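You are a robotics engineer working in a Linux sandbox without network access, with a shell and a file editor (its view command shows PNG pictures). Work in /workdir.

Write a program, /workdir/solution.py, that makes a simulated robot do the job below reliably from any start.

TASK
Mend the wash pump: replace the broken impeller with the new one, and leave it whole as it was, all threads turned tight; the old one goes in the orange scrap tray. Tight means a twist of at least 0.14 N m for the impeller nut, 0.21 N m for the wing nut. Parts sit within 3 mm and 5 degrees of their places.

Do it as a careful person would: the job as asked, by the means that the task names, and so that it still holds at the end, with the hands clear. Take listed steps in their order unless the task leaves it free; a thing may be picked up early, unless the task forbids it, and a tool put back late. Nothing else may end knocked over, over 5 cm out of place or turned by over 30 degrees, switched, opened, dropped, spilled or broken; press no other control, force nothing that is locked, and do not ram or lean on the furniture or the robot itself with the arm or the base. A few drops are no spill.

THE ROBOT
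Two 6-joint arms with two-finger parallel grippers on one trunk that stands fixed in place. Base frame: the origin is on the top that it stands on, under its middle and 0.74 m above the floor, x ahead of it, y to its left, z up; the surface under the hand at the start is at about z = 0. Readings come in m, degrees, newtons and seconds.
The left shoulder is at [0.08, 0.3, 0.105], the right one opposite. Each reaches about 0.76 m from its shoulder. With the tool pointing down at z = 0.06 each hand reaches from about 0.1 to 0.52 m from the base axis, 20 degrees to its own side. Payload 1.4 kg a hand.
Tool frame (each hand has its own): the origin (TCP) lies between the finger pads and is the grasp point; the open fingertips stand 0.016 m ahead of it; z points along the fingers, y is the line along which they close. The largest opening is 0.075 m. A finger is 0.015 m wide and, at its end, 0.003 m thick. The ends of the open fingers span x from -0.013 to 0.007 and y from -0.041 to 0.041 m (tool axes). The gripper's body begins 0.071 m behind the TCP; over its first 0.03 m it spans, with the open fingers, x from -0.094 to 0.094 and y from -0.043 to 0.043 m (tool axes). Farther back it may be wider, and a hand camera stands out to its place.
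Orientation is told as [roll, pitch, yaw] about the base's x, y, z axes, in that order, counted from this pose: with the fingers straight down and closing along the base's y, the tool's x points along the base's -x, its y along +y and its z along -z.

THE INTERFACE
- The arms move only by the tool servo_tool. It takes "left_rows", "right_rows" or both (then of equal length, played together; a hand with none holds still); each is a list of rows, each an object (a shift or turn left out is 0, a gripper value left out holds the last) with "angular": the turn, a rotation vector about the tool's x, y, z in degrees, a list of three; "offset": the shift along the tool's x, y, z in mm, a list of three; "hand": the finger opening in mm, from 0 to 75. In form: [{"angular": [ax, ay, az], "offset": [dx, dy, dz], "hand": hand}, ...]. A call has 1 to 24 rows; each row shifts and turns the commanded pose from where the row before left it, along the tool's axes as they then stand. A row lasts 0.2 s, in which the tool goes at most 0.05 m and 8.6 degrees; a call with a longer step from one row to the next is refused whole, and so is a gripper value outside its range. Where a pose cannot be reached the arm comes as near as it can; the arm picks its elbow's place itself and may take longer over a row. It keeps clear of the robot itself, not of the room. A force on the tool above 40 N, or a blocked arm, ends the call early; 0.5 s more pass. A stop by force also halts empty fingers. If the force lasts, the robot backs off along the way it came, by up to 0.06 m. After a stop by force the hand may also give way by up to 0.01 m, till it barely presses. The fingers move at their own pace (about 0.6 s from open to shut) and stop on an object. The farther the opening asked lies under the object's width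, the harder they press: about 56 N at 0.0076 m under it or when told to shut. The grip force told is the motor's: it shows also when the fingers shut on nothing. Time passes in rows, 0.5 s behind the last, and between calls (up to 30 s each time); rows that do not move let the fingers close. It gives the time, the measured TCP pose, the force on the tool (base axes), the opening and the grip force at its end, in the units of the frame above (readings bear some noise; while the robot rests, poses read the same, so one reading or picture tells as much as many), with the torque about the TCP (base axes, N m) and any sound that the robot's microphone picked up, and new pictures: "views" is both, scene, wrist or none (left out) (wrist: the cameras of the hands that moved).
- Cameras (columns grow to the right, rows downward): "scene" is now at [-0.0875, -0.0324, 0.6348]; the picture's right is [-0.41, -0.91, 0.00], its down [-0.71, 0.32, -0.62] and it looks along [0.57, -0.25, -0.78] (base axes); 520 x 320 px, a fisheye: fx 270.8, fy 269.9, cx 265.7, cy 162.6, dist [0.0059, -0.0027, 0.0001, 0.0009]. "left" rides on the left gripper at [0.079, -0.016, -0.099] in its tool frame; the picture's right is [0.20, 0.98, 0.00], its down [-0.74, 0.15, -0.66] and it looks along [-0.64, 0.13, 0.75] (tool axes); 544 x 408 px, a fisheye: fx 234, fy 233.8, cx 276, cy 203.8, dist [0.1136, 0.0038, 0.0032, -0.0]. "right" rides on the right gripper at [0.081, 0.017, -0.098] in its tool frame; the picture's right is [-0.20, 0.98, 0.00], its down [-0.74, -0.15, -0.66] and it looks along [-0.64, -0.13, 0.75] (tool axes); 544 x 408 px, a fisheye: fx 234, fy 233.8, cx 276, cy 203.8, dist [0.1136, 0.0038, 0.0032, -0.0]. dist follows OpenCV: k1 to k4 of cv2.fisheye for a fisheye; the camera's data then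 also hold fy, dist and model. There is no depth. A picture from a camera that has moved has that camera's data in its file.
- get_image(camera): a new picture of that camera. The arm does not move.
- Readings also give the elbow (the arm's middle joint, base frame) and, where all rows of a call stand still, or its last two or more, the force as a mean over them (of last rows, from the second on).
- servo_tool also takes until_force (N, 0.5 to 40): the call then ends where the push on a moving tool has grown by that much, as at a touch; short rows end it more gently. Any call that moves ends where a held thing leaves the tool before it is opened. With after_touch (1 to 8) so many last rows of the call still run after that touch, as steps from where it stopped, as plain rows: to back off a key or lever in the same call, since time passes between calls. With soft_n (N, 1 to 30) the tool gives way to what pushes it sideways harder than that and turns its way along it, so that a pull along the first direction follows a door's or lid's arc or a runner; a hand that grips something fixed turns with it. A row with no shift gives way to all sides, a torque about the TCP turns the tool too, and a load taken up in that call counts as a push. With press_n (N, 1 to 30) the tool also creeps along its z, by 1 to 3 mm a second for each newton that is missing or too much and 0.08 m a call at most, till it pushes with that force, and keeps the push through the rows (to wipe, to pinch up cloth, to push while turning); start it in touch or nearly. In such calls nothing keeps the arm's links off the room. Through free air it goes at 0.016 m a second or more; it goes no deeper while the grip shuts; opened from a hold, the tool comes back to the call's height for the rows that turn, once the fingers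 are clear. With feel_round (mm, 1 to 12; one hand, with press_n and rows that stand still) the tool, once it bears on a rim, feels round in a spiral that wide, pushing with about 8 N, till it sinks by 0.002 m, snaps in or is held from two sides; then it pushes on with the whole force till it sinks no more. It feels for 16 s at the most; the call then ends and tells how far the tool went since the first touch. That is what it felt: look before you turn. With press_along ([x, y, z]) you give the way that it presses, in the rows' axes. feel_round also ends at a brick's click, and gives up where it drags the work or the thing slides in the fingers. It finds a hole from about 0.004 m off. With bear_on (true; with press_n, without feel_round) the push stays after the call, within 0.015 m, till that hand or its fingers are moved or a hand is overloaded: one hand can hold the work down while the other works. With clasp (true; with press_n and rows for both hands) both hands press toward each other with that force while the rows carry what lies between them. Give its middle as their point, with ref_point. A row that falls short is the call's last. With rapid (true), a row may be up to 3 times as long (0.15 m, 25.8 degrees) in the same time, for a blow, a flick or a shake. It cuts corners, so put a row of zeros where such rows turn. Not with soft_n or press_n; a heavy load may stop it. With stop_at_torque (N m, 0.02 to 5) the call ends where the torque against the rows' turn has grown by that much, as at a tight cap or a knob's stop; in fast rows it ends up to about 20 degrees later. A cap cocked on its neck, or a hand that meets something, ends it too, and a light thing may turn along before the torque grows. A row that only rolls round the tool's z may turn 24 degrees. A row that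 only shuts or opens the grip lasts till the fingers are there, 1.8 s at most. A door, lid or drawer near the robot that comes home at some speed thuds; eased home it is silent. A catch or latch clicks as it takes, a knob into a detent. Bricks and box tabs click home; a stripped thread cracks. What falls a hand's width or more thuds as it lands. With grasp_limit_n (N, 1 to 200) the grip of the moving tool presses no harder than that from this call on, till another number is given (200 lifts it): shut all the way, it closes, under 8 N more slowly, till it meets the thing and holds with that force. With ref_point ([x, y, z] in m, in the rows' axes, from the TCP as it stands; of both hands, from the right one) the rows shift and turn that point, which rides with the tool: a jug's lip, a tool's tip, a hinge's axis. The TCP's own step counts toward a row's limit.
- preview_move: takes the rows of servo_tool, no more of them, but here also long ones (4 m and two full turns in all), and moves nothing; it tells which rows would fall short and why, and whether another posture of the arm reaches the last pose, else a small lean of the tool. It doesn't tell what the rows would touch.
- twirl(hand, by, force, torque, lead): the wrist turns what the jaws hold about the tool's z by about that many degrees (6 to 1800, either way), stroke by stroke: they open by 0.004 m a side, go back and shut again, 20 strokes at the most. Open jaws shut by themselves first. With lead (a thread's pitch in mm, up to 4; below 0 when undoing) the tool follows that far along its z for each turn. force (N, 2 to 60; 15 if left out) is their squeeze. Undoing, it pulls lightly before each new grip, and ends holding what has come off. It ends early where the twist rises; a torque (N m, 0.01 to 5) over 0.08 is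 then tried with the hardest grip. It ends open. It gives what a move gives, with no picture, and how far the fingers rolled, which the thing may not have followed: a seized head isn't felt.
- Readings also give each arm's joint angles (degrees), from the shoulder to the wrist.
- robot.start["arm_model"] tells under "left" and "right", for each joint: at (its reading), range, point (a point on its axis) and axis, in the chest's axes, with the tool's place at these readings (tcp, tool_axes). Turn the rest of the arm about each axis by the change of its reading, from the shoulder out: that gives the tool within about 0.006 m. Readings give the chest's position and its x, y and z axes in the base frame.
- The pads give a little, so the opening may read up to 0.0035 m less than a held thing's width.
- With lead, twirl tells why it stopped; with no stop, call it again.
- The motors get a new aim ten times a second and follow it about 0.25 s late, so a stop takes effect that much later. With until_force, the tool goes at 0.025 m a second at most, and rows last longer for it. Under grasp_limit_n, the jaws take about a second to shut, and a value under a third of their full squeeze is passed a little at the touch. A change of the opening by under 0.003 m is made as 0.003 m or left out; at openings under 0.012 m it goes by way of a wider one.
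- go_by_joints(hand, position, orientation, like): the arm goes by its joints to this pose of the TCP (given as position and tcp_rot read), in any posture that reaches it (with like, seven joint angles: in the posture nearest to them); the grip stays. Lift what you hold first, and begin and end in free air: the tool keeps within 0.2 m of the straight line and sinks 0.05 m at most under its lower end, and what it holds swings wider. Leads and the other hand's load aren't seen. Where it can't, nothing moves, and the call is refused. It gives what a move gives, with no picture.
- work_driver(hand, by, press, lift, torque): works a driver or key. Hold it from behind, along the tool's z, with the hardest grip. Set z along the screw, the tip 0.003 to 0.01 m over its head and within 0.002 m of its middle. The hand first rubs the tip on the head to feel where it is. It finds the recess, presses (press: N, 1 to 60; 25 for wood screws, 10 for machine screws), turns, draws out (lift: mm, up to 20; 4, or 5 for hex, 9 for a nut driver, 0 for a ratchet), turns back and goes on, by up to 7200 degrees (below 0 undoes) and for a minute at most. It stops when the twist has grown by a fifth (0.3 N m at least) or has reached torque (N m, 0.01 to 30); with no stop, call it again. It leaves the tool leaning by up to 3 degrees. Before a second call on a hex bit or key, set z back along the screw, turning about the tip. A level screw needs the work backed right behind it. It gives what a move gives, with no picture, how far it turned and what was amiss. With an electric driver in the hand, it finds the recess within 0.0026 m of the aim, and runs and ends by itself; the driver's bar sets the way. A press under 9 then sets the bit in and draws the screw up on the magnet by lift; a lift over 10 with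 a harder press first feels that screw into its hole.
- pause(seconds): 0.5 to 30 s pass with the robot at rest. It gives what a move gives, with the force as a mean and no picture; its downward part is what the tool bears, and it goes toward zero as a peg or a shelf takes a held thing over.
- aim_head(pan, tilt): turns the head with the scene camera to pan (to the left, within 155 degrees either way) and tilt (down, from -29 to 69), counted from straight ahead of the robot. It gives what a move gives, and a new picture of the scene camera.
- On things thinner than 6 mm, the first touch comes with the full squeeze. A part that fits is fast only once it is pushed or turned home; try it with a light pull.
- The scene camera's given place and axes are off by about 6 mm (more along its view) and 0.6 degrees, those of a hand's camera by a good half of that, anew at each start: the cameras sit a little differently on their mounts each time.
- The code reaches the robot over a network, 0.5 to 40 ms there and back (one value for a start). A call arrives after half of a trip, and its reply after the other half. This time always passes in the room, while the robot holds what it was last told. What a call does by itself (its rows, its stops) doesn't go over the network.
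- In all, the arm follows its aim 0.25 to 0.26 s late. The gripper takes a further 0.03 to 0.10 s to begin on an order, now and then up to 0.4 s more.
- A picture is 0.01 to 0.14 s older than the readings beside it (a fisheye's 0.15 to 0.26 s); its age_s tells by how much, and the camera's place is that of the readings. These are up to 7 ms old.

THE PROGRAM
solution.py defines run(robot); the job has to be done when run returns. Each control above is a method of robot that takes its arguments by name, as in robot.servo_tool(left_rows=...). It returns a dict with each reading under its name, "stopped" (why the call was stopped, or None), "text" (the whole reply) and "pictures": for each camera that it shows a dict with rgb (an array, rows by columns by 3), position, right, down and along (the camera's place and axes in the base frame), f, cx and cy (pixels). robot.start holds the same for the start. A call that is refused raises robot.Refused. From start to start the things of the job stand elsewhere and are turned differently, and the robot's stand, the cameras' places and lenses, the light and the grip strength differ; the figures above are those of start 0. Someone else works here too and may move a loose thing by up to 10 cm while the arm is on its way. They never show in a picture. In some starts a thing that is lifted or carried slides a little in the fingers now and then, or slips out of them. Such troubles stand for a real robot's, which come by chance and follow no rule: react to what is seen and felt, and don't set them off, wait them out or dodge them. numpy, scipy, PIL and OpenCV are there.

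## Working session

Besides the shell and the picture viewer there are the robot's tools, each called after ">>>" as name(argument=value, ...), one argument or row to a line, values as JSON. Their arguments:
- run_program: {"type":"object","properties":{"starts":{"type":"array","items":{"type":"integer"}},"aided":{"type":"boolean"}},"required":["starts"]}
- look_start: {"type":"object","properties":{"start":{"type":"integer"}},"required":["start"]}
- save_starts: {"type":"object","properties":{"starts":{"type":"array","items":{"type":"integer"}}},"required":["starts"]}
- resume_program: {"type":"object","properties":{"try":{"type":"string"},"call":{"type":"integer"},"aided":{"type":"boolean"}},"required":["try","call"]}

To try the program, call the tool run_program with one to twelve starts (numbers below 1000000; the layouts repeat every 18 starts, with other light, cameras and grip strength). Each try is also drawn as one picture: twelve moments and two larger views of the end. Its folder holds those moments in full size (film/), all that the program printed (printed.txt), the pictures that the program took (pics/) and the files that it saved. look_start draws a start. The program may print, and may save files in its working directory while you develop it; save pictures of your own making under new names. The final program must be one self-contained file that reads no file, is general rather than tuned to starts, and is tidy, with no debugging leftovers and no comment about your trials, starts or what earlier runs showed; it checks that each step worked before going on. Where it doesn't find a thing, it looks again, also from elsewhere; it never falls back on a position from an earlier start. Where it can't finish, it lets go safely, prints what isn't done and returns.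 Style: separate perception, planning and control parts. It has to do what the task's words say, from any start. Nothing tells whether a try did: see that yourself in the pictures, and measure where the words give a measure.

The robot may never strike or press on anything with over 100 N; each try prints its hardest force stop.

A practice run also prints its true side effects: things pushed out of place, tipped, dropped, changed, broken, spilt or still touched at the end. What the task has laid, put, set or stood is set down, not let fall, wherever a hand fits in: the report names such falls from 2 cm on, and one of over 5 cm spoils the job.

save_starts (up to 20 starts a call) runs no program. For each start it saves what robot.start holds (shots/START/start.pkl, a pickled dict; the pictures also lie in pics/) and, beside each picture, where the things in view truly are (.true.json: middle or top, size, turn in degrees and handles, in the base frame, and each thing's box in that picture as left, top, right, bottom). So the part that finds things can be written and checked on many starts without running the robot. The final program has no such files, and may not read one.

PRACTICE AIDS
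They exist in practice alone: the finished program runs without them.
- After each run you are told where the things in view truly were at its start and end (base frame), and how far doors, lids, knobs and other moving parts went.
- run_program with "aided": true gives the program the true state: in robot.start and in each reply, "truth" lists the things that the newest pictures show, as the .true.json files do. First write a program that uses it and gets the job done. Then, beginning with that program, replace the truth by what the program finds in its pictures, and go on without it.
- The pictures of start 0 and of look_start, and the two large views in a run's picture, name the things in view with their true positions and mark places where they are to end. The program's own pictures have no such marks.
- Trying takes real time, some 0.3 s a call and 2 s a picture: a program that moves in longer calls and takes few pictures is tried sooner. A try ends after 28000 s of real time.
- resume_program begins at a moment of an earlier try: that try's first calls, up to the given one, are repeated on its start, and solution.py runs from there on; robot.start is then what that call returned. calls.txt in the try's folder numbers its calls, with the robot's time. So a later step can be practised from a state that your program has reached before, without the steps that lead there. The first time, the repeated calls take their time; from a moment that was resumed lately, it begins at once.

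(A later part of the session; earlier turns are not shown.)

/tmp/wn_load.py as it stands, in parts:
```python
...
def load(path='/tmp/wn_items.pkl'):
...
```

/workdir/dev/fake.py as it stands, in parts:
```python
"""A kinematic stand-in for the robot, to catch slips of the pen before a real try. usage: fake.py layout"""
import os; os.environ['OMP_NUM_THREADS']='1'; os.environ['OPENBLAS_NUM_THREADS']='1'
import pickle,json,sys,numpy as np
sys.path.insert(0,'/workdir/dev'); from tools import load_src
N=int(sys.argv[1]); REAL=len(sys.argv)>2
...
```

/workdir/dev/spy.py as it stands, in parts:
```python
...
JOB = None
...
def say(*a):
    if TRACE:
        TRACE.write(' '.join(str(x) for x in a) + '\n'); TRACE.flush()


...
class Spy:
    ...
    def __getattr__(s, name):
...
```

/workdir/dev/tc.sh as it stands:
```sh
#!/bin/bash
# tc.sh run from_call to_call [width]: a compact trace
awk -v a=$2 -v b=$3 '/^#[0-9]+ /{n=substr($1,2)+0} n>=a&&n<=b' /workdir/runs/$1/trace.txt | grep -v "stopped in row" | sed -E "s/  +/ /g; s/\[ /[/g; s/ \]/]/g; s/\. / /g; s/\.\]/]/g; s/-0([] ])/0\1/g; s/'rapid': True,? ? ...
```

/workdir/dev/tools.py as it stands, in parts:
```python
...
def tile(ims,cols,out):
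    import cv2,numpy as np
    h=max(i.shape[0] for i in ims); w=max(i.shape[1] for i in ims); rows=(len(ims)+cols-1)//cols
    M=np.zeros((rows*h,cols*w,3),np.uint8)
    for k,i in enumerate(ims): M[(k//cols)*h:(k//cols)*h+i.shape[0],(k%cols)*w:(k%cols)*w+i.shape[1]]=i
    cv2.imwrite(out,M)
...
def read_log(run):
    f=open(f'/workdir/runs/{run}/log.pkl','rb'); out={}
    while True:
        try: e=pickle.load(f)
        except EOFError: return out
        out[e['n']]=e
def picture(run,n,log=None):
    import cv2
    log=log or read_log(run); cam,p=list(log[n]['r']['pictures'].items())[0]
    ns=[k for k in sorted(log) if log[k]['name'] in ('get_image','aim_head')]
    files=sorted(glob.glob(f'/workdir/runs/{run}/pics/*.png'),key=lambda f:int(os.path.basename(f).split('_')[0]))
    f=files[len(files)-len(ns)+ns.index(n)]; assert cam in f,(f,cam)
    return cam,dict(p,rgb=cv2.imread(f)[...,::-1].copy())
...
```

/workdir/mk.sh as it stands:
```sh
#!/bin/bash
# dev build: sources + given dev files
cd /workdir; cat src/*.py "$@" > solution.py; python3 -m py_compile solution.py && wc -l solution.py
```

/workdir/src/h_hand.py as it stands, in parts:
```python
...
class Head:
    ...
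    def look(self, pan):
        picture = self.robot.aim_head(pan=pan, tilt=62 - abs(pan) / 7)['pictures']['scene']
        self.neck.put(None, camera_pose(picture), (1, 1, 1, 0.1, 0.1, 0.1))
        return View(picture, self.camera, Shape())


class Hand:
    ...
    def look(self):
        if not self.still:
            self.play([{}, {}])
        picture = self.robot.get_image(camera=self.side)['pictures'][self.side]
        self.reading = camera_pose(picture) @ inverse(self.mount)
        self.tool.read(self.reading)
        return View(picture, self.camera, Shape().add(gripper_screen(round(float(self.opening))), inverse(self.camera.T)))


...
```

View /workdir/runs/018_start68/film.png

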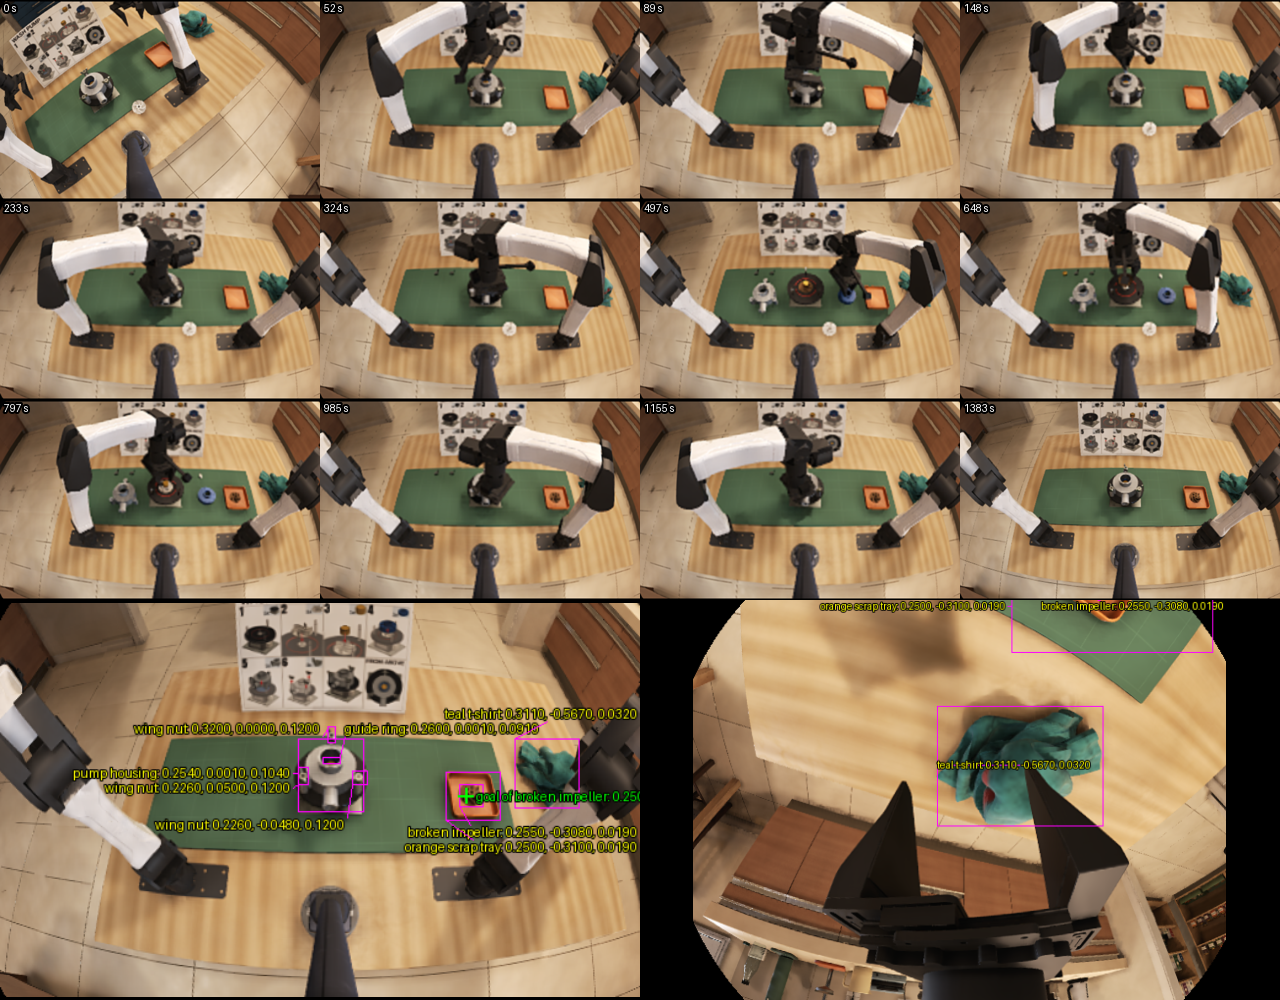

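```bash
cd /workdir; cat > dev/drops.py <<'EOF'


# ---------------------------------------------------------------- dev: injected drops
TIME_CAP = 2600
# step: (kind of call, share of its rows); 'rise' = just after lifting, 'swing' = on the way
PLANS = [{2: ('swing', 0.6), 5: ('swing', 0.9), 6: ('swing', 0.7), 7: ('swing', 0.6), 8: ('swing', 0.5), 9: ('rise', 1), 13: ('swing', 0.3), 14: ('swing', 0.95)},
         {3: ('swing', 0.8), 6: ('rise', 1), 8: ('rise', 1), 9: ('swing', 0.5), 10: ('swing', 0.3), 11: ('swing', 0.4), 12: ('rise', 1), 13: ('swing', 1.0)}]
DROPS = None
PHASE = [None]


def _phase(cls, name):
    old = getattr(cls, name)
    def new(self, *a, **k):
        PHASE[0] = name
        try: return old(self, *a, **k)
        finally: PHASE[0] = None
    setattr(cls, name, new)


_phase(Arms, 'rise'); _phase(Hand, 'swing')


def _servo(s, **kw):
    global DROPS
    send = Spy.__getattr__(s, 'servo_tool')
    if DROPS is None:
        y = [t for t in s.truth if t['name'] == 'wash pump motor'][0]['centre'][1]
        DROPS = dict(PLANS[int(abs(y) > 0.02) % len(PLANS)])
    key = next(k for k in kw if k.endswith('_rows')); hand = next(h for h in JOB.arms.hands if key.startswith(h.side))
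    if hand.load and DROPS.get(JOB.done, (0,))[0] == PHASE[0] and (PHASE[0] == 'rise' or len(kw[key]) > 7):
        rows = [dict(r) for r in kw[key] if r]; rows = rows[:max(1, min(18, int(DROPS.pop(JOB.done)[1] * len(rows))))]
        rows[-1]['hand'] = hand.load.kind.width + 6.0
        r = dict(send(**{key: rows + [{}, {}, {}, {'hand': hand.load.kind.width - 4.5}]}))
        say('!!!!!! INJECTED DROP', hand.load.kind.name, np.array(r[hand.side + '_position']) * 1000)
        r['stopped'] = 'the held thing has left the tool'
        return r
    return send(**kw)


Spy.servo_tool = _servo
EOF
./mk.sh dev/spy.py dev/drops.py
```

```text
2330 solution.py
```

>>> run_program(
  starts=[20,34],
  aided=true,
)

```text
start 20: the program ran to its end; ended at 1241 s after 702 calls; force stops 0; side effects: none; picture: runs/019_start20/film.png
truly, at the start (base frame, m): new impeller middle [0.289, -0.155, 0.015], turned 44.0 degrees; guide ring middle [0.26, 0.0, 0.091], turned -90.0 degrees; pump housing middle [0.253, 0.0, 0.104], turned -90.0 degrees; wing nut middle [0.32, 0.0, 0.12], turned -90.0 degrees; wing nut middle [0.226, 0.049, 0.12], turned -90.0 degrees; wing nut middle [0.226, -0.049, 0.12], turned -90.0 degrees; scrap top [0.25, -0.31, 0.012], turned -90.0 degrees; orange scrap tray middle [0.25, -0.31, 0.019], turned -90.0 degrees; teal t-shirt middle [0.311, -0.567, 0.032], its own corners (two of the hem, then the upper outer ends) [[0.315, -0.646, 0.001], [0.307, -0.574, 0.001], [0.409, -0.518, 0.001], [0.234, -0.622, 0.001]], the middle of its top edge [0.333, -0.483, 0.005], 21% lying open; wash pump motor middle [0.26, 0.0, 0.065], turned -90.0 degrees; green parts board middle [0.27, 0.0, 0.004], turned -90.0 degrees; pump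 leaflet middle [0.6, -0.013, 0.133], turned -89.0 degrees
truly, at the end (base frame, m): guide ring middle [0.259, 0.0, 0.091], turned -41.0 degrees; pump housing middle [0.253, 0.0, 0.104], turned -90.0 degrees; impeller nut middle [0.26, 0.0, 0.099], turned 156.0 degrees; wing nut middle [0.35, 0.11, 0.018], turned -24.0 degrees; wing nut middle [0.275, 0.172, 0.015], turned -151.0 degrees; wing nut middle [0.225, -0.049, 0.12], turned 129.0 degrees; broken impeller middle [0.251, -0.311, 0.019], turned 148.0 degrees; scrap top [0.25, -0.311, 0.012], turned -90.0 degrees; teal t-shirt middle [0.311, -0.567, 0.032], its own corners (two of the hem, then the upper outer ends) [[0.315, -0.646, 0.001], [0.307, -0.574, 0.001], [0.409, -0.518, 0.001], [0.234, -0.622, 0.001]], the middle of its top edge [0.333, -0.483, 0.005], 21% lying open; orange scrap tray middle [0.25, -0.311, 0.019], turned -90.0 degrees
Trying to take off the wing nut: the wing nut has slipped out of the fingers.
Trying to take off the housing: the housing has slipped out of the fingers.
Trying to take off the guide ring: the guide ring has slipped out of the fingers.
Trying to take off the impeller nut: the impeller nut has slipped out of the fingers.
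Trying to put the old impeller in the tray: the old impeller has slipped out of the fingers.
Trying to fit the new impeller: the new impeller has slipped out of the fingers.
Trying to fit the housing: the housing has slipped out of the fingers.
Trying to fit the wing nut: the wing nut has slipped out of the fingers.
Trying to fit the wing nut: the wing nut has slipped out of the fingers.
Trying to fit the wing nut: neither hand can take the wing nut and bring it on.
Trying to fit the wing nut: neither hand can take the wing nut and bring it on.
Trying to fit the wing nut: neither hand can take the wing nut and bring it on.
Not done: fit the wing nut; fit the wing nut; check the scrap tray; take the hands away.
t 1241 calls 702 cpu 96

start 34: the program ran to its end; ended at 1260 s after 738 calls; force stops 0; side effects: none; picture: runs/019_start34/film.png
truly, at the start (base frame, m): new impeller middle [0.277, -0.107, 0.015], turned -112.0 degrees; guide ring middle [0.26, 0.05, 0.091], turned -90.0 degrees; pump housing middle [0.253, 0.05, 0.104], turned -90.0 degrees; wing nut middle [0.32, 0.05, 0.12], turned -90.0 degrees; wing nut middle [0.226, 0.099, 0.12], turned -90.0 degrees; wing nut middle [0.226, 0.001, 0.12], turned -90.0 degrees; scrap top [0.25, -0.26, 0.012], turned -90.0 degrees; orange scrap tray middle [0.25, -0.26, 0.019], turned -90.0 degrees; teal t-shirt middle [0.311, -0.517, 0.032], its own corners (two of the hem, then the upper outer ends) [[0.315, -0.596, 0.001], [0.307, -0.524, 0.001], [0.409, -0.468, 0.001], [0.234, -0.572, 0.001]], the middle of its top edge [0.333, -0.433, 0.005], 21% lying open; wash pump motor middle [0.26, 0.05, 0.065], turned -90.0 degrees; green parts board middle [0.27, 0.05, 0.004], turned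 -90.0 degrees; pump leaflet middle [0.597, 0.058, 0.133], turned -92.0 degrees
truly, at the end (base frame, m): pump housing middle [0.253, 0.05, 0.104], turned -90.0 degrees; wing nut middle [0.362, 0.201, 0.018], turned -39.0 degrees; wing nut middle [0.365, 0.264, 0.018], turned -29.0 degrees; wing nut middle [0.276, 0.086, 0.117], turned -20.0 degrees; broken impeller middle [0.251, -0.26, 0.019], turned 130.0 degrees; scrap top [0.25, -0.26, 0.012], turned -90.0 degrees; teal t-shirt middle [0.311, -0.517, 0.032], its own corners (two of the hem, then the upper outer ends) [[0.315, -0.596, 0.001], [0.307, -0.524, 0.001], [0.409, -0.468, 0.001], [0.234, -0.572, 0.001]], the middle of its top edge [0.333, -0.433, 0.005], 21% lying open; orange scrap tray middle [0.25, -0.26, 0.019], turned -90.0 degrees
Trying to take off the wing nut: the wing nut has slipped out of the fingers.
Trying to take off the guide ring: the guide ring has slipped out of the fingers.
Trying to put the old impeller in the tray: the old impeller has slipped out of the fingers.
Trying to fit the new impeller: the new impeller has slipped out of the fingers.
Trying to fit the impeller nut: the impeller nut has slipped out of the fingers.
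Trying to fit the guide ring: the guide ring has slipped out of the fingers.
Trying to fit the housing: the housing has slipped out of the fingers.
Trying to fit the wing nut: the wing nut has slipped out of the fingers.
Trying to fit the wing nut: the wing nut cannot be found.
Trying to fit the wing nut: the fingers have missed the wing nut.
Trying to fit the wing nut: the fingers do not get hold of the wing nut.
Not done: fit the wing nut; fit the wing nut; fit the wing nut; check the scrap tray; take the hands away.
t 1260 calls 738 cpu 99
```

```bash
cd /workdir; for r in 019_start20 019_start34; do echo $r; grep -E "INJECTED|TROUBLE|search@.* ok|====== step" runs/$r/trace.txt | sed -E 's/  +/ /g; s/\[ /[/g; s/ \]/]/g; s/\. / /g; s/\(array.*\) at/at/; s/<run_path>.Trouble: //; s/ cpu.*//' | grep -v "slipped" | cut -c1-170 | tail -n +5; done
```

```text
019_start20
====== step 1 learn how the hands are off at call 5 t 10
====== step 2 take off the wing nut at call 53 t 84
!!!!!! INJECTED DROP wing nut [353.9 122.1 160.3]
 search@106 wing nut ok at [350.2 107.7 9.1] yaw 155.1 tilt 1.4 0.8s | true [350 110 8.] yaw -24.0 tilt 0
====== step 3 take off the wing nut at call 109 t 197
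====== step 4 take off the wing nut at call 162 t 304
====== step 5 take off the housing at call 220 t 423
!!!!!! INJECTED DROP housing [243.6 169.2 151.3]
 search@241 housing ok at [244.3 174.1 7.7] yaw 1.2 tilt 0.3 2.1s | true [236 175 8.] yaw -89.0 tilt 0
====== step 6 take off the guide ring at call 244 t 465
!!!!!! INJECTED DROP guide ring [178.5 -144.1 180.7]
 search@266 guide ring ok at [187.3 -154 6.8] yaw 0.0 tilt 0.6 0.4s | true [186 -152 8.] yaw -41.0 tilt 0
====== step 7 take off the impeller nut at call 269 t 501
!!!!!! INJECTED DROP impeller nut [329.1 -122.2 143.3]
 search@324 impeller nut ok at [329 -126.4 6.2] yaw 2.7 tilt 0.4 0.3s | true [327 -126 8.] yaw -29.0 tilt 0
====== step 8 put the old impeller in the tray at call 327 t 618
!!!!!! INJECTED DROP old impeller [296.9 -220.7 150.2]
 search@346 old impeller ok at [300.6 -206.9 7.2] yaw 0.0 tilt 0.9 0.3s | true [301 -206 8.] yaw -98.0 tilt 0
====== step 9 fit the new impeller at call 369 t 675
!!!!!! INJECTED DROP new impeller [290 -142 47.3]
 search@384 new impeller ok at [289.5 -153.9 7.9] yaw -0.0 tilt 0.6 0.3s | true [290 -152 8.] yaw 45.0 tilt 0
====== step 10 fit the impeller nut at call 412 t 728
====== step 11 fit the guide ring at call 478 t 863
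====== step 12 fit the housing at call 506 t 899
 search@527 housing ok at [254.6 156 7.8] yaw 3.1 tilt 0.2 1.9s | true [250 157 8.] yaw -87.0 tilt 0
====== step 13 fit the wing nut at call 558 t 969
!!!!!! INJECTED DROP wing nut [356.2 -149 177.5]
 search@577 wing nut ok at [358.7 -160.8 8.5] yaw 0.4 tilt 0.7 0.9s | true [362 -160 8.] yaw -1.0 tilt 0
====== step 14 fit the wing nut at call 652 t 1143
!!!!!! INJECTED DROP wing nut [237.9 59.8 179.3]
 search@694 wing nut ok at [269.1 -52.4 8.] yaw 41.5 tilt 2.4 0.8s | true [225 -49 110.] yaw 129.0 tilt 0 offseat [-0.59 -98.15 0.]
!!!!!! TROUBLE neither hand can take the wing nut and bring it on
!!!!!! TROUBLE neither hand can take the wing nut and bring it on
!!!!!! TROUBLE neither hand can take the wing nut and bring it on
====== step 14 take the hands away at call 700 t 1235
019_start34
====== step 1 learn how the hands are off at call 5 t 10
====== step 2 take off the wing nut at call 53 t 84
====== step 3 take off the wing nut at call 108 t 198
!!!!!! INJECTED DROP wing nut [367.4 260.1 136.7]
 search@157 wing nut ok at [366.7 264.4 7.8] yaw 151.7 tilt 1.1 1.0s | true [365 264 8.] yaw -29.0 tilt 0
====== step 4 take off the wing nut at call 160 t 302
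====== step 5 take off the housing at call 213 t 411
====== step 6 take off the guide ring at call 234 t 444
!!!!!! INJECTED DROP guide ring [258.7 42.1 154.5]
====== step 7 take off the impeller nut at call 272 t 493
====== step 8 put the old impeller in the tray at call 326 t 604
!!!!!! INJECTED DROP old impeller [265.4 42.6 138.6]
====== step 9 fit the new impeller at call 375 t 703
!!!!!! INJECTED DROP new impeller [283.4 -75.2 151.2]
 search@394 new impeller ok at [281.5 -78.2 6.5] yaw -0.0 tilt 0.4 0.3s | true [280 -78 8.] yaw -75.0 tilt 0
====== step 10 fit the impeller nut at call 426 t 771
!!!!!! INJECTED DROP impeller nut [383.6 339.5 151.2]
 search@449 impeller nut ok at [382.3 366 6.1] yaw -0.3 tilt 1.2 0.3s | true [382 366 8.] yaw 64.0 tilt 0
====== step 11 fit the guide ring at call 526 t 942
!!!!!! INJECTED DROP guide ring [287.6 314 179.9]
 search@543 guide ring ok at [278 328 7.5] yaw 0.0 tilt 0.2 0.5s | true [280 328 8.] yaw -45.0 tilt 0
====== step 12 fit the housing at call 574 t 1001
!!!!!! INJECTED DROP housing [243.4 229.2 89.7]
 search@589 housing ok at [244.6 231.7 7.2] yaw 0.2 tilt 0.3 1.8s | true [238 231 8.] yaw -90.0 tilt 0
====== step 13 fit the wing nut at call 621 t 1065
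!!!!!! INJECTED DROP wing nut [254.4 31.1 181.3]
!!!!!! TROUBLE the wing nut cannot be found
 search@698 wing nut ok at [309.3 55.1 111.1] yaw 10.0 tilt 3.5 0.7s | true [276 86 104.] yaw -20.0 tilt 90 offseat [50.41 85.15 -6.]
!!!!!! TROUBLE the fingers have missed the wing nut
!!!!!! TROUBLE the fingers do not get hold of the wing nut
====== step 13 take the hands away at call 736 t 1254
```

```bash
cd /workdir; dev/tc.sh 019_start20 668 700 200 | grep -v "^#" | sed -E 's/\(array.*\) at/at/' | cut -c1-190 | head -40; cat > /tmp/pics.py <<'EOF'
import os; os.environ['OMP_NUM_THREADS']='1'
import sys,cv2,numpy as np; sys.path.insert(0,'/workdir/dev'); from tools import *
ims=[]
for a in sys.argv[2:]:
    run,n=a.split(':'); run=run.replace('s','_start'); log=read_log(run); n=min(k for k in log if k>=int(n) and log[k]['name'] in ('get_image','aim_head'))
    cam,p=picture(run,n,log); im=(255*(p['rgb'][...,::-1]/255)**0.75).astype(np.uint8); cv2.putText(im,f'{run[4:]}:{n}',(3,14),0,.45,(0,255,255),1); ims.append(im)
tile(ims,int(sys.argv[1]),'/workdir/v/pics.png')
EOF
python3 /tmp/pics.py 2 019s20:671 019s20:680 019s34:637 019s34:698
```

```text
!!!!!! TROUBLE <run_path>.Trouble: the wing nut has slipped out of the fingers
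 see@674 motor ok 0.71 n338 d[-0.7 -0.9 0.1 0 0 -0.1] /0.72 at [257.1 -0.8 8.2] yaw 0.1 tilt 0.2 | true [260 0 8] yaw -90.0 tilt 0
 see@674 wing nut ok 0.34 n87 d[-0.1 -0.2 0.5 0.2 0.1 -0.1] /0.50 at [216.1 57.5 115.6] yaw 99.0 tilt 1.1 offseat [-6.62 8.88 5.62] | true [225 -49 110] yaw 129.0 tilt 0 offseat [-0.59 -98.1
 search@674 wing nut NO at [236.8 64.3 158.3] yaw -142.0 tilt 1.3 0.5s 
 search@674 wing nut NO at [236.8 64.3 158.3] yaw -142.0 tilt 1.3 0.7s 
 search@674 wing nut NO at [236.8 64.3 158.3] yaw -142.0 tilt 1.3 0.9s 
 see@677 motor ok 0.70 n315 d[0.1 0.3 0.1 0 -0.1 -0.1] /0.70 at [257.1 -0.8 8.2] yaw 0.1 tilt 0.2 | true [260 0 8] yaw -90.0 tilt 0
 see@677 wing nut ok 0.29 n88 d[0 -0.7 0.5 0.5 -0.1 0.4] /0.50 at [225.9 59.9 116.9] yaw 51.1 tilt 2.5 offseat [3.11 11.22 6.93] | true [225 -49 110] yaw 129.0 tilt 0 offseat [-0.59 -98.15 0
 search@677 wing nut NO at [236.8 64.3 158.3] yaw -142.0 tilt 1.3 0.7s 
 search@677 wing nut NO at [236.8 64.3 158.3] yaw -142.0 tilt 1.3 0.7s 
 search@677 wing nut NO at [236.8 64.3 158.3] yaw -142.0 tilt 1.3 0.9s 
 see@680 motor ok 0.72 n376 d[2.3 1.2 -0.3 0.1 0 0.3] /0.72 at [257.7 -0.6 8.2] yaw 0.0 tilt 0.2 | true [260 0 8] yaw -90.0 tilt 0
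 see@680 wing nut NO 0.28 n90 d[0.1 0 -0.1 0 0.2 0.1] /0.41 at [223.4 48.9 116] yaw 175.0 tilt 0.2 offseat [0 0 6] | true [225 -49 110] yaw 129.0 tilt 0 offseat [-0.59 -98.15 0]
 search@680 wing nut NO at [236.8 64.3 158.3] yaw -142.0 tilt 1.3 0.7s 
 search@680 wing nut NO at [236.8 64.3 158.3] yaw -142.0 tilt 1.3 0.7s 
 search@680 wing nut NO at [236.8 64.3 158.3] yaw -142.0 tilt 1.3 0.9s 
 see@683 motor ok 0.70 n337 d[-0.9 -0.1 -0.2 0 0.1 -0.1] /0.71 at [257.6 -0.6 8.2] yaw 0.1 tilt 0.2 | true [260 0 8] yaw -90.0 tilt 0
 see@683 wing nut NO 0.33 n84 d[0.3 -0.1 -1 0.2 0.3 0.1] /0.41 at [223.3 48.9 116] yaw 95.1 tilt 0.2 offseat [0 0 6] | true [225 -49 110] yaw 129.0 tilt 0 offseat [-0.59 -98.15 0]
 search@683 wing nut NO at [236.8 64.3 158.3] yaw -142.0 tilt 1.3 0.4s 
 search@683 wing nut NO at [236.8 64.3 158.3] yaw -142.0 tilt 1.3 0.7s 
 search@683 wing nut NO at [236.8 64.3 158.3] yaw -142.0 tilt 1.3 0.8s 
 see@686 motor ok 0.71 n317 d[0.4 -0.4 -0.2 0.1 -0.2 -0.1] /0.71 at [257.7 -0.7 8.2] yaw 0.0 tilt 0.2 | true [260 0 8] yaw -90.0 tilt 0
 see@686 wing nut ok 0.36 n87 d[-0.1 0.5 0.3 -0.2 0.1 1.4] /0.51 at [226.9 58.4 116.5] yaw 68.7 tilt 2.2 offseat [3.49 9.69 6.5] | true [225 -49 110] yaw 129.0 tilt 0 offseat [-0.59 -98.15 0
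 search@686 wing nut NO at [236.8 64.3 158.3] yaw -142.0 tilt 1.3 0.3s 
 search@686 wing nut NO at [236.8 64.3 158.3] yaw -142.0 tilt 1.3 0.7s 
 search@686 wing nut NO at [236.8 64.3 158.3] yaw -142.0 tilt 1.3 0.9s 
 see@691 motor ok 0.70 n331 d[0.1 -0.4 -0.2 -0.1 0 0] /0.70 at [257.7 -0.7 8.2] yaw 0.0 tilt 0.2 | true [260 0 8] yaw -90.0 tilt 0
 see@691 wing nut ok 0.21 n91 d[-0.7 -0.9 -4.1 0.5 -0.8 0.4] /0.44 col 0.12 at [216.3 33.3 110.7] yaw 58.9 tilt 2.0 offseat [-7.13 -15.48 0.6] | true [225 -49 110] yaw 129.0 tilt 0 offseat [
 search@691 wing nut NO at [236.8 64.3 158.3] yaw -142.0 tilt 1.3 0.4s 
 search@691 wing nut NO at [236.8 64.3 158.3] yaw -142.0 tilt 1.3 0.7s 
 search@691 wing nut NO at [236.8 64.3 158.3] yaw -142.0 tilt 1.3 0.8s 
 see@694 motor ok 0.74 n308 d[-0.2 -0.2 -0.2 -0.1 0 0.1] /0.74 at [257.7 -0.7 8.2] yaw 0.0 tilt 0.2 | true [260 0 8] yaw -90.0 tilt 0
 see@694 wing nut ok 0.29 n91 d[-0.7 -0.1 -3.8 0.1 -0.6 -0.3] /0.46 col 0.12 at [226 32.3 111.9] yaw 96.7 tilt 1.4 offseat [2.62 -16.51 1.8] | true [225 -49 110] yaw 129.0 tilt 0 offseat [-0
 search@694 wing nut NO at [236.8 64.3 158.3] yaw -142.0 tilt 1.3 0.5s 
 search@694 wing nut NO at [236.8 64.3 158.3] yaw -142.0 tilt 1.3 0.6s 
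 search@694 wing nut ok at [269.1 -52.4 8] yaw 41.5 tilt 2.4 0.8s | true [225 -49 110] yaw 129.0 tilt 0 offseat [-0.59 -98.15 0]
 see@697 wing nut ok 0.51 n36 d[-0.1 -0.2 0 -0.1 -0.1 -0.3] /0.68 at [268.8 -48.7 8.2] yaw 41.3 tilt 2.5 offseat [45.49 -97.19 -102.13] | true [225 -49 110] yaw 129.0 tilt 0 offseat [-0.59 -
 plan wing nut -> on_pump: None 0.2s
 plan wing nut -> on_board: None 0.2s
```

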